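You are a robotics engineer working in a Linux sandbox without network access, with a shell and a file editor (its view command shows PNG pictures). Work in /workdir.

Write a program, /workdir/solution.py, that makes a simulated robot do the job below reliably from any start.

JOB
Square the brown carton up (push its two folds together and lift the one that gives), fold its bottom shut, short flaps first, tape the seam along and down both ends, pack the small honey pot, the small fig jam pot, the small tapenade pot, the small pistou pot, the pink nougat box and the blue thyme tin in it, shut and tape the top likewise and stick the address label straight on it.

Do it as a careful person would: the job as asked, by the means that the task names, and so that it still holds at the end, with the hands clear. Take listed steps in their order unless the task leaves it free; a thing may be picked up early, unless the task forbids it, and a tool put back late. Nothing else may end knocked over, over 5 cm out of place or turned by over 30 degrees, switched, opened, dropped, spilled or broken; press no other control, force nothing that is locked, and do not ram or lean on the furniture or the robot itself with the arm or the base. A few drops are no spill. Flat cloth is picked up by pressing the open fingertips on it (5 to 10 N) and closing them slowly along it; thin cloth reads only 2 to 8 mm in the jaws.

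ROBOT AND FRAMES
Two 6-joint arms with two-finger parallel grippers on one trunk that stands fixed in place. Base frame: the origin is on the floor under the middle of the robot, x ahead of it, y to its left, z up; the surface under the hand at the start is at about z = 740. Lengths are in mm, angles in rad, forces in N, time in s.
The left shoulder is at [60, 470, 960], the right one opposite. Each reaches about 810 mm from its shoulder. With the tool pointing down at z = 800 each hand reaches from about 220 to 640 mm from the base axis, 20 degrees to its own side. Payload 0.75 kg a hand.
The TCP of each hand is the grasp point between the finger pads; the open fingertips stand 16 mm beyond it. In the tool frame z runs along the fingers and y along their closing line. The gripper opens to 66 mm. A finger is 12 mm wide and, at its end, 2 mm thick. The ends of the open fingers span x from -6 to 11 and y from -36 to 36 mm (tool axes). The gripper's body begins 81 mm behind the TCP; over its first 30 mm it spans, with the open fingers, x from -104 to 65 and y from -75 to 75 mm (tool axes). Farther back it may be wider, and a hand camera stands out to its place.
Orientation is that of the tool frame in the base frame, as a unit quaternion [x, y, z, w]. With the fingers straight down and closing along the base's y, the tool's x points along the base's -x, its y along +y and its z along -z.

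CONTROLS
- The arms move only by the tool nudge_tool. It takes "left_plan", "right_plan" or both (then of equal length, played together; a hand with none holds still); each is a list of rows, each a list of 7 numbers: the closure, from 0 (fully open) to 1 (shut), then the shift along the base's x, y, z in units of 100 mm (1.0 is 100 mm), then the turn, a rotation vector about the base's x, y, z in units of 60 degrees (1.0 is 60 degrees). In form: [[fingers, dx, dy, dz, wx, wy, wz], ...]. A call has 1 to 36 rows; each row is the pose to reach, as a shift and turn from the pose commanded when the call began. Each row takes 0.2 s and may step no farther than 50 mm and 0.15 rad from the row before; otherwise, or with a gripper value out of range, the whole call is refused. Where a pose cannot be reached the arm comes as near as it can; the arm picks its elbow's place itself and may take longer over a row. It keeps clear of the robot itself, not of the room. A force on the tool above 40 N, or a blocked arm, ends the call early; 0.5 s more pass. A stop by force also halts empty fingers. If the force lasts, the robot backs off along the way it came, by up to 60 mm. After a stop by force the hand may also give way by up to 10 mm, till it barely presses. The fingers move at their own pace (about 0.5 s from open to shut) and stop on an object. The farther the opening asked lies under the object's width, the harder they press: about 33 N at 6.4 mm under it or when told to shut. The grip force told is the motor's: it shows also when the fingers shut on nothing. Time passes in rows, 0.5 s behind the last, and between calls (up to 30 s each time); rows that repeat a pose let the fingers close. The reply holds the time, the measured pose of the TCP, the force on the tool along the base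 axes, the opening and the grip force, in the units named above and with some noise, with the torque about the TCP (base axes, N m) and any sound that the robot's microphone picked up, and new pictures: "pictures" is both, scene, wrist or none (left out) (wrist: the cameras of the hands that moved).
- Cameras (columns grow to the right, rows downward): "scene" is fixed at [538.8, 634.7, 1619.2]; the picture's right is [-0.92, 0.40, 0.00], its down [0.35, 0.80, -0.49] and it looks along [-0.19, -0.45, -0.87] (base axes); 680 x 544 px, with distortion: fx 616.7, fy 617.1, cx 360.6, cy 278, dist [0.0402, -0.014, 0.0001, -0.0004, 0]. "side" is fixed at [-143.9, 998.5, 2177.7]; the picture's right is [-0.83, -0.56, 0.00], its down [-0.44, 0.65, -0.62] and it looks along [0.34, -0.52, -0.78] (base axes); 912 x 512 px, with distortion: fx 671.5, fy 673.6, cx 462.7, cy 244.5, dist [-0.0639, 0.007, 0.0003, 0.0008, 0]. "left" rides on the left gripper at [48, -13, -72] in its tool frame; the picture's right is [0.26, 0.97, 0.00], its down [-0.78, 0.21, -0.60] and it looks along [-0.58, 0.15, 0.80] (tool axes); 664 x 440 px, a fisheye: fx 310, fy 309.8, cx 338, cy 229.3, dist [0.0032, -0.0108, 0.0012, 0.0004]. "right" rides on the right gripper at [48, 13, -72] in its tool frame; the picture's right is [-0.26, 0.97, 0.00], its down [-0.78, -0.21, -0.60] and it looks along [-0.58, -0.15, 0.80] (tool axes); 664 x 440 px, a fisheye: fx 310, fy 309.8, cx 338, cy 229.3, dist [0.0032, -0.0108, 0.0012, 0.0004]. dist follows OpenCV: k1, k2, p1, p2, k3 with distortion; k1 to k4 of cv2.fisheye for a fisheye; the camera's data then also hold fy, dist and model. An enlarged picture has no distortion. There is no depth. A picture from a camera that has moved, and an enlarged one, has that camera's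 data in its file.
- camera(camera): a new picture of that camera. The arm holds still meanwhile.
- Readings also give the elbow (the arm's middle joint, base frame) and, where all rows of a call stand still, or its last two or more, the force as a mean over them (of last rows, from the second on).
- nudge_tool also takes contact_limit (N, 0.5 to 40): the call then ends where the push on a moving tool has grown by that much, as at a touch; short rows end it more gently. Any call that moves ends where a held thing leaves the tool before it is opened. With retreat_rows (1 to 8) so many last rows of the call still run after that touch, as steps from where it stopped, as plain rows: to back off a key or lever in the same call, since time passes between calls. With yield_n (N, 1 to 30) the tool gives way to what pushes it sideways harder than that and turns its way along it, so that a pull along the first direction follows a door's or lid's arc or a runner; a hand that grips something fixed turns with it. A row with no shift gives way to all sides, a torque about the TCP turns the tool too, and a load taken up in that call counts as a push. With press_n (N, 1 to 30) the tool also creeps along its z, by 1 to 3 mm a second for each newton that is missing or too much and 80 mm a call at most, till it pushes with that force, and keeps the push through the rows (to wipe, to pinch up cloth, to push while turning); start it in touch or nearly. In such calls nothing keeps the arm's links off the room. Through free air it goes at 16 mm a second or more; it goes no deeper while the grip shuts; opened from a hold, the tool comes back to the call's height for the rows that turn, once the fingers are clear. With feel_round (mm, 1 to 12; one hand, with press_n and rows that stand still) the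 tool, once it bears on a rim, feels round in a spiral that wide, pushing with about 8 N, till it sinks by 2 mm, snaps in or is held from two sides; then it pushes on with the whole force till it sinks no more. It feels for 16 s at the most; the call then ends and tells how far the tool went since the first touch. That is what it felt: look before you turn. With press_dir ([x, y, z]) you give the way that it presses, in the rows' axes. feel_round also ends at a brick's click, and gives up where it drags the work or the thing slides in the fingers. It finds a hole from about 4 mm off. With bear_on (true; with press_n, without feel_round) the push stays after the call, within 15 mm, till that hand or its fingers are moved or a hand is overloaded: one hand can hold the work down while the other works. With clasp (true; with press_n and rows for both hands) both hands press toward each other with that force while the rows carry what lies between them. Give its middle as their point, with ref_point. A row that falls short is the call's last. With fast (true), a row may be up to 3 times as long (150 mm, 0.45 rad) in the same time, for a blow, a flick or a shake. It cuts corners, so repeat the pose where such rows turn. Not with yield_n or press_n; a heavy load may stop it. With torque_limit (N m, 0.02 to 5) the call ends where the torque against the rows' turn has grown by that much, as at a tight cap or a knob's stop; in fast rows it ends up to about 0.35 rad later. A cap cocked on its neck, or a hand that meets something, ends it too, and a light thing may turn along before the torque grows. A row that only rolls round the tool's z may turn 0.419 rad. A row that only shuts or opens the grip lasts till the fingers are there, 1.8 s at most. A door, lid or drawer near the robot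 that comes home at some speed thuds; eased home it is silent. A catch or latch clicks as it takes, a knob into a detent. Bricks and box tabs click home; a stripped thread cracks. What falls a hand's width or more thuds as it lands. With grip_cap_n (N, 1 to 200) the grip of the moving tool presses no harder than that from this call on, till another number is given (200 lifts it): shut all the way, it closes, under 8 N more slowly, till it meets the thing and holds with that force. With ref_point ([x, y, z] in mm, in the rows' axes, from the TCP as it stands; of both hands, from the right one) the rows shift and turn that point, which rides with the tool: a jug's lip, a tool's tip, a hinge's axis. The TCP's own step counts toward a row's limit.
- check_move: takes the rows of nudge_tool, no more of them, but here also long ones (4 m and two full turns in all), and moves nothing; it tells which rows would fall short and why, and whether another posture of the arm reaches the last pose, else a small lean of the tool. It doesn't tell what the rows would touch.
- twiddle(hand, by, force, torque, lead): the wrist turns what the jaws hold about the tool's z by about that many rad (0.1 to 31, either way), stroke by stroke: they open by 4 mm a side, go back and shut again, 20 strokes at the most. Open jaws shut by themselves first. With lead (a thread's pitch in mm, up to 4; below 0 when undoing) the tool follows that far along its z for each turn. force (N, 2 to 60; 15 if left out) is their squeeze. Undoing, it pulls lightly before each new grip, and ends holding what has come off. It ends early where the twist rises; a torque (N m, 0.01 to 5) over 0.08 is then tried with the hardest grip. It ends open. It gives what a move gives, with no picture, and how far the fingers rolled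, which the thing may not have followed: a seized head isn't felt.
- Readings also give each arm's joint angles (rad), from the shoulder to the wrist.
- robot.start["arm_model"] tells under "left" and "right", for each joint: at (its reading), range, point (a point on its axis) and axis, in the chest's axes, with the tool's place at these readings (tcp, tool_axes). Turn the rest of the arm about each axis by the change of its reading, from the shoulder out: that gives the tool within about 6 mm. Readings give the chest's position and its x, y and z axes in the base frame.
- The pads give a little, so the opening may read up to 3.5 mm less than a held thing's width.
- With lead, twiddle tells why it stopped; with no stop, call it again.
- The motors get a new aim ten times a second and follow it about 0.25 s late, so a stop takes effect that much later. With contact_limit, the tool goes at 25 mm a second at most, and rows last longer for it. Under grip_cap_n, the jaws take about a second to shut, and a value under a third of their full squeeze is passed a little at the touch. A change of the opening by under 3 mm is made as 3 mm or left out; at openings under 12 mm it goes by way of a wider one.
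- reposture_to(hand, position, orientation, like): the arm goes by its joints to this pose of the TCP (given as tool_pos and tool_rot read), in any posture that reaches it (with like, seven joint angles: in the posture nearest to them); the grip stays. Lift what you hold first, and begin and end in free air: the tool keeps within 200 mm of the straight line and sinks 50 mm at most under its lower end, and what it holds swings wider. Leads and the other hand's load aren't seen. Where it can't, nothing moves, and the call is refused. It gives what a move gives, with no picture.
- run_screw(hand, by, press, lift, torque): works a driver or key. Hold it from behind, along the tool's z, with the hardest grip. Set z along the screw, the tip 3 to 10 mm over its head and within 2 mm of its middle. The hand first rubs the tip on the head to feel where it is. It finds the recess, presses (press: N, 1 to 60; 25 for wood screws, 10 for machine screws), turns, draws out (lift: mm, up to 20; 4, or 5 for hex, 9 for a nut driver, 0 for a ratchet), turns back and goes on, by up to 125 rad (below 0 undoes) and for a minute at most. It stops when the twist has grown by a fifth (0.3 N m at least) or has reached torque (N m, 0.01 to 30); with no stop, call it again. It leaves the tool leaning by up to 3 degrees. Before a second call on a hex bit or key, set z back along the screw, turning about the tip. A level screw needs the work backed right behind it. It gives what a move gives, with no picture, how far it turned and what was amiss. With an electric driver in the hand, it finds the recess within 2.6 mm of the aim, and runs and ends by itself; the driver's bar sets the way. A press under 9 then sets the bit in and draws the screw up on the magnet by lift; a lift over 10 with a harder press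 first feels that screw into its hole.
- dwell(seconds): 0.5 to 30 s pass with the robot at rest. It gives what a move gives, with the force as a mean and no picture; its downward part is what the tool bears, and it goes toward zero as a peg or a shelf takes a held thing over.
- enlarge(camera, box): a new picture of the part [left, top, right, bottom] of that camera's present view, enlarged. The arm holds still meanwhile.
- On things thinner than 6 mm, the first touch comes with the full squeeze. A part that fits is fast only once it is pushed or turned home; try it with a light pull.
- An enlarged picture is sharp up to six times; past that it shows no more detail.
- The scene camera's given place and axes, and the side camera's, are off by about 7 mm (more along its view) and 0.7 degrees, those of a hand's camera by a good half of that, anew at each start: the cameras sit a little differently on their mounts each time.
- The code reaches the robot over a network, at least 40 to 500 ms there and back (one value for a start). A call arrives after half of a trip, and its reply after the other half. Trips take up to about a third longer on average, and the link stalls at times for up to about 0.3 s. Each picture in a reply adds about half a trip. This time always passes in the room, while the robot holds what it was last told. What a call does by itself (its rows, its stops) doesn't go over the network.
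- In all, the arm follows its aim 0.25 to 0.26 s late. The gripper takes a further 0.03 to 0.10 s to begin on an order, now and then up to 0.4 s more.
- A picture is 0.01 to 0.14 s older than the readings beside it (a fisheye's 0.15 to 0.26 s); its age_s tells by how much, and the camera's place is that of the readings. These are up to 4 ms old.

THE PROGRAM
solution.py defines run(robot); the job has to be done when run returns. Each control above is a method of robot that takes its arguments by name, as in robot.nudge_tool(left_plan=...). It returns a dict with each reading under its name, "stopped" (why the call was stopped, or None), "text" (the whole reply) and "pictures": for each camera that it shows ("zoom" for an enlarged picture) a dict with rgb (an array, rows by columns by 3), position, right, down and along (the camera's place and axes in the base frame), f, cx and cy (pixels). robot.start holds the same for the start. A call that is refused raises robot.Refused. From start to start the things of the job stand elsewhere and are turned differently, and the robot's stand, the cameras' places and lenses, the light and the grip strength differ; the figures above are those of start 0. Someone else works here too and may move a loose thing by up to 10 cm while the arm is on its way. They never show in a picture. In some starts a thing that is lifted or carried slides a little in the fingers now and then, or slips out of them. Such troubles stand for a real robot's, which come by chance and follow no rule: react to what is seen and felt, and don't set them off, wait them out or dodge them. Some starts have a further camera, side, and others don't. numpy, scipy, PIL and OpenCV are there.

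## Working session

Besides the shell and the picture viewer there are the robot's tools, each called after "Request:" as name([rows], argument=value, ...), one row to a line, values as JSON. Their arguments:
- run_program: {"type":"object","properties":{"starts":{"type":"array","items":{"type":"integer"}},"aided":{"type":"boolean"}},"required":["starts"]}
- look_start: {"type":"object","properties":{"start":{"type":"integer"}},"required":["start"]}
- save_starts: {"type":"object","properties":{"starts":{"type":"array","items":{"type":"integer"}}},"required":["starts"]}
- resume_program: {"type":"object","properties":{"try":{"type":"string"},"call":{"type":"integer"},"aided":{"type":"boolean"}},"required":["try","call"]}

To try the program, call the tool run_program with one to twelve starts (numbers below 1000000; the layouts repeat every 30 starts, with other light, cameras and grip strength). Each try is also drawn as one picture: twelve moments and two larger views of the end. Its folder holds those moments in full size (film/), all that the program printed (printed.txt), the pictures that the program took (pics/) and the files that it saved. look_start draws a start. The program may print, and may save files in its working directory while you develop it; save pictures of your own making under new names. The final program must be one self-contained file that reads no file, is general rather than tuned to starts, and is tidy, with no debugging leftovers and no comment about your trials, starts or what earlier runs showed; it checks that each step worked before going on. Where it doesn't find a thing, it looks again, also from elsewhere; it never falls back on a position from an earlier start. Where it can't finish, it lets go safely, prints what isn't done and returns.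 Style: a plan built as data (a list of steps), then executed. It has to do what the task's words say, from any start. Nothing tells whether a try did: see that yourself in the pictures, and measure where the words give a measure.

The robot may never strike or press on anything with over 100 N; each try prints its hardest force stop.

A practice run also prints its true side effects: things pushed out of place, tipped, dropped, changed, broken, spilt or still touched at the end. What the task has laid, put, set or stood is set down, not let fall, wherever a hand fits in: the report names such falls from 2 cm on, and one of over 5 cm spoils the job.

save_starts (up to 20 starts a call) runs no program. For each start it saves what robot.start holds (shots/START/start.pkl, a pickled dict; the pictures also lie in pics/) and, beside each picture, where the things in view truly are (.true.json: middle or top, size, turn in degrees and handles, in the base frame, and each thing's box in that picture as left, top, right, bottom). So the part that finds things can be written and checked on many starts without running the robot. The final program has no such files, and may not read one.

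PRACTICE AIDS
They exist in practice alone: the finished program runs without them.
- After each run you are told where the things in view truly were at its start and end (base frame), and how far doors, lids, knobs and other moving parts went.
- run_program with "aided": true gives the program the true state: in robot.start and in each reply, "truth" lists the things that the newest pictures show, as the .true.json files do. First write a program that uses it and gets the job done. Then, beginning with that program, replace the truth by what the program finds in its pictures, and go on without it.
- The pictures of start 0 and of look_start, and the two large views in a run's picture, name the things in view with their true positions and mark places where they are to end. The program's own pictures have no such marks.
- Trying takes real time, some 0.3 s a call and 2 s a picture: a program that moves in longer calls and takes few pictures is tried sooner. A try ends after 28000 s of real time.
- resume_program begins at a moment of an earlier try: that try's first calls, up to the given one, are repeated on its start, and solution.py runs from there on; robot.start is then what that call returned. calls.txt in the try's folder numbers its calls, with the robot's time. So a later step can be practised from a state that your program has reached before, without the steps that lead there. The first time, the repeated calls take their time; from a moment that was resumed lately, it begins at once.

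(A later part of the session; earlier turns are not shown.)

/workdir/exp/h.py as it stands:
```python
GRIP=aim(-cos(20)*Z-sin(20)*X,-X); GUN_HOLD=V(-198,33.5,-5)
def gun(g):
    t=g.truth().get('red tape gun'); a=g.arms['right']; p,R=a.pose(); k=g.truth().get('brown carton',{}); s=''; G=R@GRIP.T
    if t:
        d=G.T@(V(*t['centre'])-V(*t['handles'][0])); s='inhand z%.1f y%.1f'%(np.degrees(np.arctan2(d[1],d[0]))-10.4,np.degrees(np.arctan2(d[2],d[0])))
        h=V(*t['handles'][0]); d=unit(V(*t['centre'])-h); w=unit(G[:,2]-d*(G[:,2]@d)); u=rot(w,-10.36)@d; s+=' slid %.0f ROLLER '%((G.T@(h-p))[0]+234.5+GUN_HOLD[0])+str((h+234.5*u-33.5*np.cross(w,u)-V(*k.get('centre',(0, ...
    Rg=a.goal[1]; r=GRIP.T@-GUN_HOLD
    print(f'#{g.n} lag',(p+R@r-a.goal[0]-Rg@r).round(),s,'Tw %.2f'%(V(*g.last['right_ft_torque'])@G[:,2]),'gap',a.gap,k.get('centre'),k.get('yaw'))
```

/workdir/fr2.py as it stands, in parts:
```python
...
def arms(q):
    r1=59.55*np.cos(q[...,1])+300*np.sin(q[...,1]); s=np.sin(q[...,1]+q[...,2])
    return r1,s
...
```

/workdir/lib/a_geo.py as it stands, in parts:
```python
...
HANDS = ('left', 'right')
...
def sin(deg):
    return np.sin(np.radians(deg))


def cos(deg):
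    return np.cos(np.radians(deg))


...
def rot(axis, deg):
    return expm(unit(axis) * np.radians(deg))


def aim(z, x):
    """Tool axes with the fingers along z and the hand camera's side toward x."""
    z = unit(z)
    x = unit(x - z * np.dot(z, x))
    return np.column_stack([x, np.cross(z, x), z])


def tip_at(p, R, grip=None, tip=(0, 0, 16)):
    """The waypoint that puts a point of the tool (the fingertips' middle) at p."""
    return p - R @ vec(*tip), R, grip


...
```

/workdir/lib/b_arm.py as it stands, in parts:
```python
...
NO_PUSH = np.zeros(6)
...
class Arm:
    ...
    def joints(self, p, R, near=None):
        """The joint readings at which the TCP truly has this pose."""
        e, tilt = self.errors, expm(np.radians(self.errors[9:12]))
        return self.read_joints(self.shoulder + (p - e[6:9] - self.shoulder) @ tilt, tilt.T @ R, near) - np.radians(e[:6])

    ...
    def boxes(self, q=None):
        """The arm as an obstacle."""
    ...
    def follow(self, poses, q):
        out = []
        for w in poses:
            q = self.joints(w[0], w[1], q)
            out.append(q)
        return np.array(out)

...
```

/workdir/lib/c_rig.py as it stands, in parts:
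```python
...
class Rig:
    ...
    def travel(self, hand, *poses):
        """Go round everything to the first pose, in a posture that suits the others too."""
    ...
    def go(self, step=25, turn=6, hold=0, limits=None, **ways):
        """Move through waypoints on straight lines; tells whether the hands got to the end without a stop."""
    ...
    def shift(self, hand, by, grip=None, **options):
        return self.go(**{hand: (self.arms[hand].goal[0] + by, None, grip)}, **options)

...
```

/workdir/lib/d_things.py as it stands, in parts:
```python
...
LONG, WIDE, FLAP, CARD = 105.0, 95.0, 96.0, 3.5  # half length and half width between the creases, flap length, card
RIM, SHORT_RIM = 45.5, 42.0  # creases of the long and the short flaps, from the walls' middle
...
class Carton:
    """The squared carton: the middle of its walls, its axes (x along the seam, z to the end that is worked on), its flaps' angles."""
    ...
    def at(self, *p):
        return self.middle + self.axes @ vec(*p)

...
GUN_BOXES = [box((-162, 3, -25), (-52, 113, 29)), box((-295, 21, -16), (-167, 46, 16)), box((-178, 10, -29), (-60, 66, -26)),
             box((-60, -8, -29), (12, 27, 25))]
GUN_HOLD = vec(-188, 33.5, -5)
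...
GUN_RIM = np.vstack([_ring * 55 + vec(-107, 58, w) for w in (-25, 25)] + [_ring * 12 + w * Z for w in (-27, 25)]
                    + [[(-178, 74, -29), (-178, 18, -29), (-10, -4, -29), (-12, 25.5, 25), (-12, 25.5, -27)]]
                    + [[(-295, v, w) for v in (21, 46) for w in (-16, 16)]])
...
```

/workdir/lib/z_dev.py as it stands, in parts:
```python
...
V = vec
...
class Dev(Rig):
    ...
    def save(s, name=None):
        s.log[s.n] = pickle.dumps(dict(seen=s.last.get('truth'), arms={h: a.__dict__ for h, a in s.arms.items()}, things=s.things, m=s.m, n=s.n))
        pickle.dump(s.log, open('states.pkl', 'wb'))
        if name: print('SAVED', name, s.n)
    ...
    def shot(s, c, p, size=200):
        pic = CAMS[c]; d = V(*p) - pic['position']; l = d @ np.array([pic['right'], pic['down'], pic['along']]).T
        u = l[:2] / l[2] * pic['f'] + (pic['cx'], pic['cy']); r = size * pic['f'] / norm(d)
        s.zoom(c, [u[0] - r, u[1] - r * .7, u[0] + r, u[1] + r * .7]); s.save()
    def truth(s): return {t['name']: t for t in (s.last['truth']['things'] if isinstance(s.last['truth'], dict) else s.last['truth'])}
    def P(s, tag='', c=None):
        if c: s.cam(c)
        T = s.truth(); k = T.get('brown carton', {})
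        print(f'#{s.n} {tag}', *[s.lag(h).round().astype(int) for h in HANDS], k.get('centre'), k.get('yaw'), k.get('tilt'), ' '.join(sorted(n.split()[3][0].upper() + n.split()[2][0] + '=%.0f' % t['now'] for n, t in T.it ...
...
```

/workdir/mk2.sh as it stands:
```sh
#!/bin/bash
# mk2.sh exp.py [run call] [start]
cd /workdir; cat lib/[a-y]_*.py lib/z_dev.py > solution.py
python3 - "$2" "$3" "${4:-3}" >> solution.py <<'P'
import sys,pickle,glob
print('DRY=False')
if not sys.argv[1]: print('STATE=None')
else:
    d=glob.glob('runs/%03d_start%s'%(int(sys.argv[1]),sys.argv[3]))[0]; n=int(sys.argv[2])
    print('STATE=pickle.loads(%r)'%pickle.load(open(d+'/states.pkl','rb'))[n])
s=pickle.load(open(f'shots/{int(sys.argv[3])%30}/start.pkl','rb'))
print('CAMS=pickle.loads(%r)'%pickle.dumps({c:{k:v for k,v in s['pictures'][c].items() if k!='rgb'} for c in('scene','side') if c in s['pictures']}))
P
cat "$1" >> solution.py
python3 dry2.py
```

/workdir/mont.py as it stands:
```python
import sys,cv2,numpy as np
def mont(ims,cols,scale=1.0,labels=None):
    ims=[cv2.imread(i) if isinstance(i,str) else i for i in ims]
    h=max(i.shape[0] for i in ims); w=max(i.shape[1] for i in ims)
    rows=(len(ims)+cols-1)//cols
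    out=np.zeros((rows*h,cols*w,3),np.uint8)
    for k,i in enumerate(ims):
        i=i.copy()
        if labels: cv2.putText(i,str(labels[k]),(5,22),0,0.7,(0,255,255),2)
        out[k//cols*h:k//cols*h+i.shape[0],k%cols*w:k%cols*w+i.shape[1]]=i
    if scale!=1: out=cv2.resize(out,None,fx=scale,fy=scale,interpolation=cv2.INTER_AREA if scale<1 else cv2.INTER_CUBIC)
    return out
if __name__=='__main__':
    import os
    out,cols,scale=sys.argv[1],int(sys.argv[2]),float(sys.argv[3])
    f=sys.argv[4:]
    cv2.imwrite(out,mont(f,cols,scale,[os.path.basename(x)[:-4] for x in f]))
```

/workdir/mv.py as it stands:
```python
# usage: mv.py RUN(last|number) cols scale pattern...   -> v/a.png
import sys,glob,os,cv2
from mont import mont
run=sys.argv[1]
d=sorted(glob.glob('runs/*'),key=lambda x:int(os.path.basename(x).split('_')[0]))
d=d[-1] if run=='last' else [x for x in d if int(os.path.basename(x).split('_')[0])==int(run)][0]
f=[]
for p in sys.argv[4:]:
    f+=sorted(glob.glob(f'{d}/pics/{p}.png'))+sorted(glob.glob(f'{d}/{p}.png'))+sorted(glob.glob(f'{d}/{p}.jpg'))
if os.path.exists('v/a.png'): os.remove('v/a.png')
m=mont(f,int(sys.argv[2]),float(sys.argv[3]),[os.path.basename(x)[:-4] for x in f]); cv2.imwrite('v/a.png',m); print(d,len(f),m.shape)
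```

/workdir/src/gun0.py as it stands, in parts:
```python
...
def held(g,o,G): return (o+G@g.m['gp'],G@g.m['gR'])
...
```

Request:
resume_program(try="runs/042_start3", call=123, aided=true)

```text
start 3: the program ran to its end; ended at 334 s after 31 calls; force stops 0; side effects: pc carton front bottom is still touched; pc gun is still touched; picture: runs/050_start3/film.png
truly, at the start (base frame, mm): brown carton middle [440.0, 125.0, 742.0], turned -90.0 degrees; small honey pot middle [395.0, 328.0, 769.0], turned -179.0 degrees; brown carton inside top [400.0, 125.0, 838.0], turned -90.0 degrees; small fig jam pot middle [307.0, 326.0, 769.0], turned -179.0 degrees; small tapenade pot middle [393.0, 410.0, 769.0], turned -179.0 degrees; small pistou pot middle [305.0, 408.0, 769.0], turned -179.0 degrees; pink nougat box middle [392.0, 492.0, 762.0], turned -179.0 degrees; blue thyme tin middle [304.0, 490.0, 765.0], turned -179.0 degrees; address label middle [492.0, -265.0, 815.0], turned -90.0 degrees; brown carton back bottom flap middle [346.0, -65.0, 752.0], turned to 0.0 degrees (shut 90.0, open 0.0); brown carton back wall middle [440.0, -65.0, 752.0], turned to 178.0 degrees (shut 90.0, open 0.0); brown carton left bottom flap middle [350.0, 135.0, 749.0], turned to 0.0 degrees (shut 90.0, open 0.0); brown carton front bottom flap middle [346.0, 125.0, 742.0], turned to 0.0 degrees (shut 90.0, open 0.0); brown carton left wall middle [440.0, 135.0, 749.0], turned to 2.0 degrees (shut 90.0, open 0.0); preserves board middle [349.0, 409.0, 744.0], turned -179.0 degrees; brown carton back top flap middle [534.0, -65.0, 752.0], turned to 0.0 degrees (shut 90.0, open 0.0)
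truly, at the end (base frame, mm): brown carton middle [404.0, 52.0, 881.0], turned 179.0 degrees; small honey pot middle [395.0, 328.0, 769.0], turned -179.0 degrees; brown carton inside top [403.0, -45.0, 921.0], turned 179.0 degrees; small fig jam pot middle [307.0, 326.0, 769.0], turned -179.0 degrees; small tapenade pot middle [393.0, 410.0, 769.0], turned -179.0 degrees; small pistou pot middle [305.0, 408.0, 769.0], turned -179.0 degrees; pink nougat box middle [392.0, 492.0, 762.0], turned -179.0 degrees; blue thyme tin middle [304.0, 490.0, 765.0], turned -179.0 degrees; address label middle [492.0, -265.0, 815.0], turned -90.0 degrees; brown carton front bottom flap middle [404.0, 4.0, 927.0], turned to 90.2 degrees (shut 90.0, open 0.0); red tape gun middle [182.0, -41.0, 1094.0], turned 2.0 degrees; brown carton left bottom flap middle [459.0, -44.0, 923.0], turned to 90.0 degrees (shut 90.0, open 0.0); brown carton right bottom flap middle [342.0, -45.0, 923.0], turned to 90.0 degrees (shut 90.0, open 0.0); brown carton back bottom flap middle [397.0, -93.0, 927.0], turned to 90.2 degrees (shut 90.0, open 0.0); brown carton left wall middle [507.0, -46.0, 881.0], turned to 88.3 degrees (shut 90.0, open 0.0); brown carton right wall middle [294.0, -43.0, 881.0], turned to 88.3 degrees (shut 90.0, open 0.0)
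truly, parts that move: brown carton back bottom flap turns from 90 (shut) to 0 (open) degrees: 0 at the start, -0.9 to 90.3 on the way, 90.2 at the end; brown carton back wall turns from 90 (shut) to 0 (open) degrees: 178 at the start, 91.5 to 178 on the way, 91.7 at the end; brown carton left bottom flap turns from 90 (shut) to 0 (open) degrees: 0 at the start, 0 to 96 on the way, 90 at the end; brown carton front bottom flap turns from 90 (shut) to 0 (open) degrees: 0 at the start, -0.6 to 90.2 on the way, 90.2 at the end; brown carton left wall turns from 90 (shut) to 0 (open) degrees: 2 at the start, 2 to 88.5 on the way, 88.3 at the end; brown carton back top flap turns from 90 (shut) to 0 (open) degrees: 0 at the start, 0 to 1 on the way, 0.8 at the end; brown carton right bottom flap turns from 90 (shut) to 0 (open) degrees: 66.5 at the start, 66.5 to 95.8 on the way, 90 at the end; brown carton right wall turns from 90 (shut) to 0 (open) degrees: 88 at the start, 88 to 88.5 on the way, 88.3 at the end
[404.0, 49.0, 881.0] 179.0
   #132 ['heard: rip']
#132 lag [-13.  -4.   7.] inhand z8.5 y-1.2 slid 1 ROLLER [121.  -0. -45.] Tw 1.01 gap 23.4 [404.0, 49.0, 881.0] 179.0
   #133 ['heard: rip']
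#133 lag [-14.  -4.   3.] inhand z9.0 y-1.2 slid 0 ROLLER [121.  -0. -29.] Tw 0.95 gap 23.8 [404.0, 49.0, 881.0] 179.0
   #134 ['heard: rip']
#134 lag [-14.  -5.   3.] inhand z8.8 y-1.3 slid 1 ROLLER [120.   0. -10.] Tw 0.99 gap 23.8 [404.0, 49.0, 881.0] 179.0
   #135 ['heard: rip']
#135 lag [-1.  1. -1.] inhand z0.7 y-2.0 slid 2 ROLLER [98.  8. 17.] Tw 0.01 gap 21.8 [404.0, 49.0, 881.0] 179.0
#136 lag [5. 3. 3.] inhand z-2.4 y-1.4 slid 1 ROLLER [96.  8. 14.] Tw -0.90 gap 21.8 [404.0, 49.0, 881.0] 179.0
   #137 ['heard: rip']
#137 lag [3. 1. 2.] inhand z-2.0 y-1.6 slid 3 ROLLER [61.  8. 12.] Tw -0.49 gap 21.8 [404.0, 48.0, 881.0] 179.0
#138  [1 1 0] [-1  0  3] [404.0, 48.0, 881.0] 179.0 90 Bb=90 Bf=90 Bl=90 Br=90 Wl=88 Wr=88
   #139 ['heard: rip, rip, rip']
#139 lag [6. 2. 3.] inhand z-2.4 y-0.2 slid 3 ROLLER [-91.   7.  13.] Tw -0.66 gap 21.8 [404.0, 48.0, 881.0] 179.0
SAVED along 139
#140 lag [1. 3. 4.] inhand z-1.7 y-0.1 slid 5 ROLLER [-89.   7.  13.] Tw -0.39 gap 21.8 [404.0, 48.0, 881.0] 179.0
#141 lag [-1.  4.  3.] inhand z-1.9 y0.1 slid 6 ROLLER [-123.    8.  -12.] Tw -0.41 gap 21.8 [404.0, 48.0, 881.0] 179.0
   #142 ['heard: rip']
#142 lag [ 6.  3. 10.] inhand z-10.6 y-1.6 slid 8 ROLLER [-122.   15.  -19.] Tw -1.28 gap 24.4 [404.0, 48.0, 881.0] 179.0
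   #143 ['heard: rip']
#143 lag [ 8.  2. 11.] inhand z-11.8 y-1.9 slid 8 ROLLER [-123.   15.  -42.] Tw -1.16 gap 24.4 [404.0, 48.0, 881.0] 179.0
#144 lag [ 8.  3. 11.] inhand z-11.7 y-1.8 slid 8 ROLLER [-123.   16.  -61.] Tw -1.11 gap 24.8 [404.0, 48.0, 881.0] 179.0
SAVED end 145
   #146 ['heard: snap']
#146 lag [12. -0. 10.] inhand z-11.9 y-2.0 slid 8 ROLLER [-125.   13.  -62.] Tw -0.35 gap 24.8 [404.0, 49.0, 881.0] 179.0
#147 lag [11.  3. 13.] inhand z-11.6 y-1.7 slid 7 ROLLER [-130.   14.  -55.] Tw -0.39 gap 24.8 [404.0, 49.0, 881.0] 179.0
#148 lag [ 7.  7. 10.] inhand z-11.2 y-2.1 slid 7 ROLLER [-138.   18.  -54.] Tw -0.58 gap 24.4 [404.0, 50.0, 881.0] 179.0
#149 lag [ 5.  8. 12.] inhand z-11.2 y-1.5 slid 7 ROLLER [-146.   16.  -49.] Tw -0.51 gap 24.4 [404.0, 52.0, 881.0] 179.0
#151 lag [1. 2. 3.] inhand z-7.8 y-1.0 slid 8 ROLLER [-178.    7.  -56.] Tw -0.28 gap 23.4 [404.0, 52.0, 881.0] 179.0
#152 lag [0. 1. 1.] inhand z-7.8 y-0.8 slid 9 ROLLER [-209.    7.   16.] Tw -0.05 gap 23.4 [404.0, 52.0, 881.0] 179.0
```

```bash
cd /workdir && head -6 runs/050_start3/printed.txt; python3 mv.py 50 2 0.7 '*zoom' 2>&1
```

```text
#127 lag [ 1. -0.  1.] inhand z-0.1 y-0.2 slid -1 ROLLER [ 180. -403. -160.] Tw 0.03 gap 21.8 [404.0, 49.0, 881.0] 179.0
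#129 lag [1. 1. 2.] inhand z0.3 y-1.0 slid -2 ROLLER [ 172. -395.  -68.] Tw -0.25 gap 21.8 [404.0, 49.0, 881.0] 179.0
SAVED gun 129
#130  [2 0 0] [-1 -1  1] [404.0, 49.0, 881.0] 179.0 90 Bb=90 Bf=88 Bl=90 Br=90 Wb=92 Wr=88
#131 lag [-0. -2. -1.] inhand z-0.5 y-0.7 slid -2 ROLLER [128.  -1. -44.] Tw 0.17 gap 21.8 [404.0, 49.0, 881.0] 179.0
   #132 ['heard: rip']
runs/050_start3 5 (1144, 1277, 3)
```

View /workdir/v/a.png

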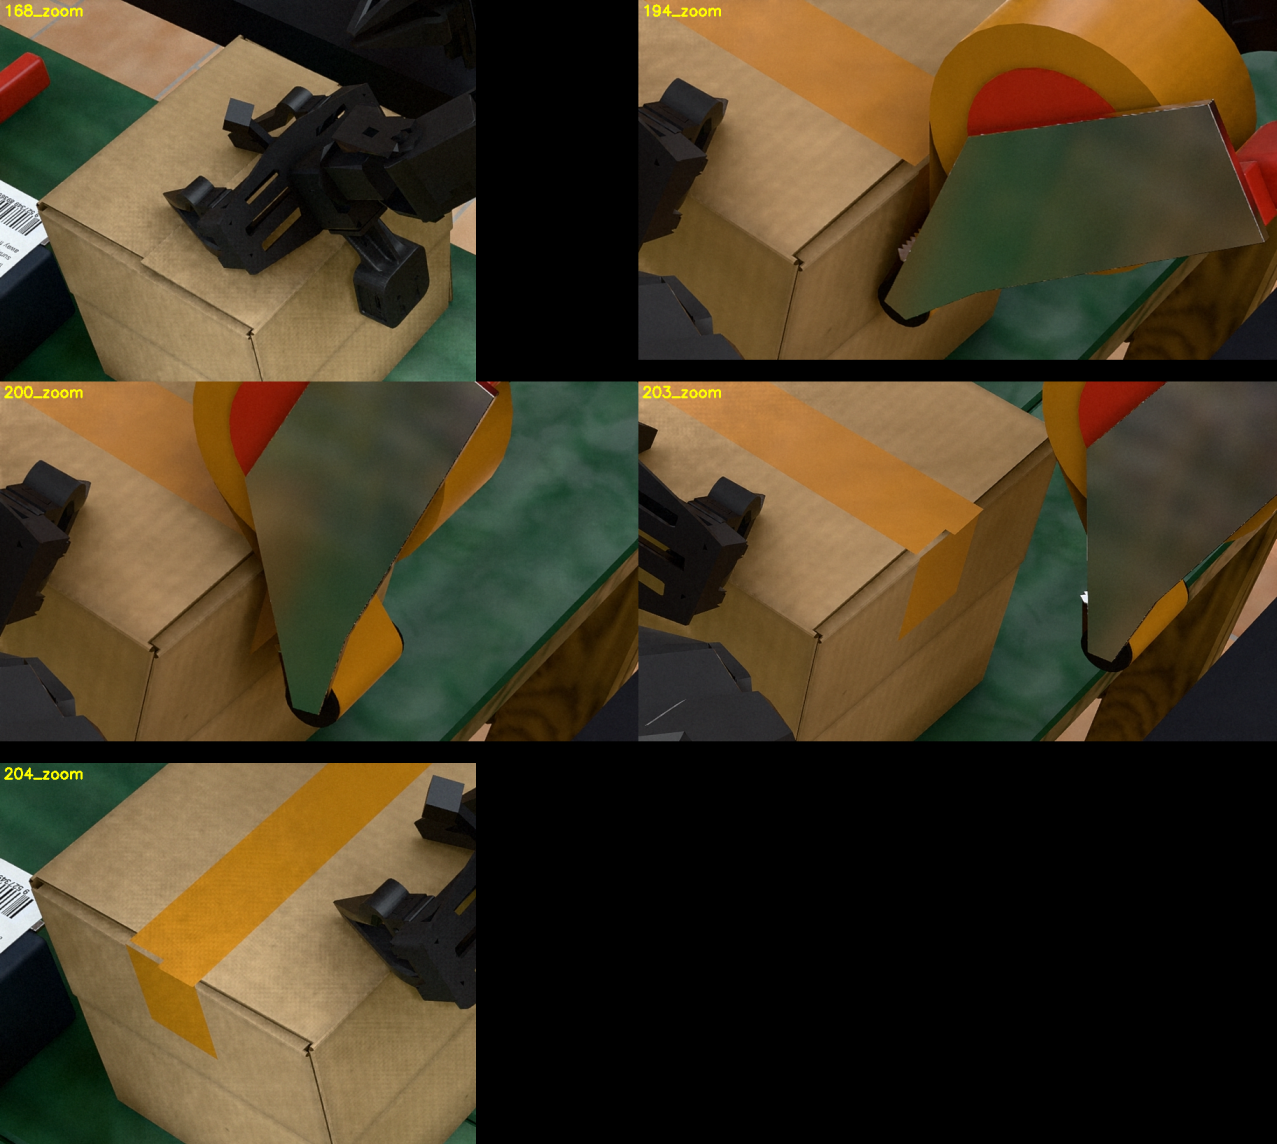

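```bash
cd /workdir
cat exp/h.py - > exp/e26.py <<'E'
def run(robot):
    g=Dev(robot); P=g.P
    k=Carton(V(401.5,-45,881),rot(Z,-1),(90,90,90,90)); c=k.at(0,0,RIM); g.things['carton']=k.boxes()
    o=V(581.5,-450.5,769); held=lambda o,G,grip=None:(o+G@GUN_HOLD,G@GRIP,grip)
    a=g.arms['right']
    def W(th,ph,yaw,dz=0,dy=0):
        G=rot(Z,yaw)@rot(Y,ph)@rot(X,th); z=740-(GUN_RIM@G.T)[:,2].min()+dz
        return held(V(o[0]-18,o[1]+dy,z),G)
    g.go(left=[(None,None,0,NO_PUSH),(g.arms['left'].goal[0]+V(0,40,50),None)])
    g.go(right=[W(85,40,-5,200,200),W(75,35,-14,100),W(70,30,-14,25)],step=15); gun(g)
    g.go(right=W(70,30,-14),step=6); a.load=None; gun(g)
    g.go(right=[W(60,22,-10),W(45,15,-6),W(30,10,-3),W(16,6,0),W(8,3,0),W(0,0,0)],step=10,turn=4); gun(g)
    g.go(right=(None,None,.3),hold=2); a.cargo=np.zeros((0,3)); g.shift('right',90*Z); print(g.truth().get('red tape gun'))
    g.things['gun']=[(o+c_,R_,h_) for c_,R_,h_ in GUN_BOXES]; g.save('gunback')
    p0=k.at(0,0,-24); p1=V(385,45,740+49+24); half=WIDE+2
    def H(t,out=0,f=0):
        th=180*np.clip((t-.15)/.7,0,1); p=p0+(p1-p0)*t; p[2]=np.interp(t,[0,.15,.3,.6,.85,1],[p0[2],900,925,925,870,p1[2]])
        R=rot(Y,SGN*th)@rot(X,-33*cos(th))@aim(-Y,Z); Rr=rot(X,-33)@aim(Y,-Z)
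        R=rot(Y,SGN*th)@aim(-cos(33*cos(th))*Y-sin(33*cos(th))*Z,Z); Rr=aim(cos(33)*Y-sin(33)*Z,-Z)
        return dict(left=(*tip_at(p+(half+out+2)*Y,R,0,(3.5,0,16)),V(0,-f,0,0,0,0)),right=(*tip_at(p-(half+out+2)*Y,Rr,1,(3.5,0,16)),V(0,f,0,0,0,0)))
    SGN=1; ts=np.linspace(0,1,21); way=lambda ts,**o:{h:[H(t,**o)[h] for t in ts] for h in HANDS}
    for SGN in(1,-1): print('DRY',SGN,[np.degrees(g.arms['left'].follow(way(ts)['left'],q)[[0,10,-1]]).round().astype(int).tolist() for q in g.arms['left'].joints(*H(0)['left'][:2])])
    SGN=1
    for h in HANDS: g.go(**{h:(None,None,H(0)[h][2])}); g.travel(h,H(0,35)[h],*way(ts)[h])
    g.go(**H(0,3),step=10); g.go(**H(0,0,8)); P('clasp')
    for i in range(0,20,4): g.go(**way(ts[i+1:i+5],f=8),step=15,turn=5); P()
    g.shot('scene',p1,200)
    g.go(**H(1,0,0)); g.go(**H(1,30),step=10); P('', 'scene'); g.save('flipped')
E
./mk2.sh exp/e26.py 50 154
```

```text
dry ok, 56 s
near 155 left {'carton0': 0, 'carton1': 1, 'carton2': 1, 'carton3': -2}
near 158 right {'table0': -2}
near 159 right {'table0': -2}
near 160 right {'table0': 0}
1 [[[34, 31, 104, 86, 46, 49], [25, 33, 116, 112, 79, 111], [24, 30, 118, 90, 52, -149]], [[34, 31, 104, -94, -43, -131], [25, 33, 116, -68, -76, -69], [24, 30, 118, -90,
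-1 [[[34, 31, 104, 86, 46, 49], [24, 33, 114, 111, 79, -68], [24, 30, 118, 90, 52, -149]], [[34, 31, 104, -94, -43, -131], [24, 33, 114, -69, -76, 112], [24, 30, 118, -90
travel left 2 legs 0.1s [[30, 29, 109, -95, -46, -135], [24, 30, 118, -90, -49, 31]]
travel right 2 legs 0.0s [[18, 22, 120, -98, -55, 47], [36, 34, 109, -83, -44, 46]]
near 168 left {'carton0': 1}
near 168 right {'carton0': 1}
near 169 left {'carton0': -2}
near 169 right {'carton0': -2}
near 170 left {'carton0': 0}
near 170 right {'carton0': -17, 'carton1': 1, 'carton2': -1, 'carton4': 0}
near 171 right {'carton0': -15, 'carton1': 2, 'carton2': -1, 'carton4': -2}
near 172 right {'carton0': -7, 'carton1': 1, 'carton2': -1, 'carton4': -2}
near 173 right {'carton0': -51, 'carton1': -2, 'carton2': -2, 'carton4': -2}
near 174 right {'carton0': -89, 'carton1': -2, 'carton2': -2, 'carton4': -2}
near 176 right {'carton0': -86, 'carton4': 3}
near 177 right {'carton0': -80, 'carton4': 3}
```

```bash
cd /workdir; ls lib exp runs | head -120
```

```text
exp:
e1.py
e10.py
e11.py
e12.py
e13.py
e14.py
e15.py
e16.py
e17.py
e18.py
e19.py
e2.py
e20.py
e21.py
e22.py
e23.py
e24.py
e25.py
e26.py
e3.py
e4.py
e5.py
e6.py
e7.py
e8.py
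e9.py
h.py
t.py

lib:
a_geo.py
b_arm.py
c_rig.py
d_things.py
z_dev.py

runs:
003_start0
004_start3
005_start3
006_start3
007_start3
008_start3
009_start3
010_start3
011_start3
012_start3
013_start3
014_start3
015_start3
016_start3
017_start3
018_start3
019_start3
019_start4
020_start3
021_start3
022_start3
023_start3
024_start3
025_start3
026_start3
027_start3
028_start3
029_start3
030_start3
031_start3
032_start3
033_start3
034_start3
035_start3
036_start3
037_start3
038_start3
039_start3
040_start3
041_start3
042_start3
043_start3
044_start3
045_start3
046_start3
047_start3
048_start3
049_start3
050_start3
```

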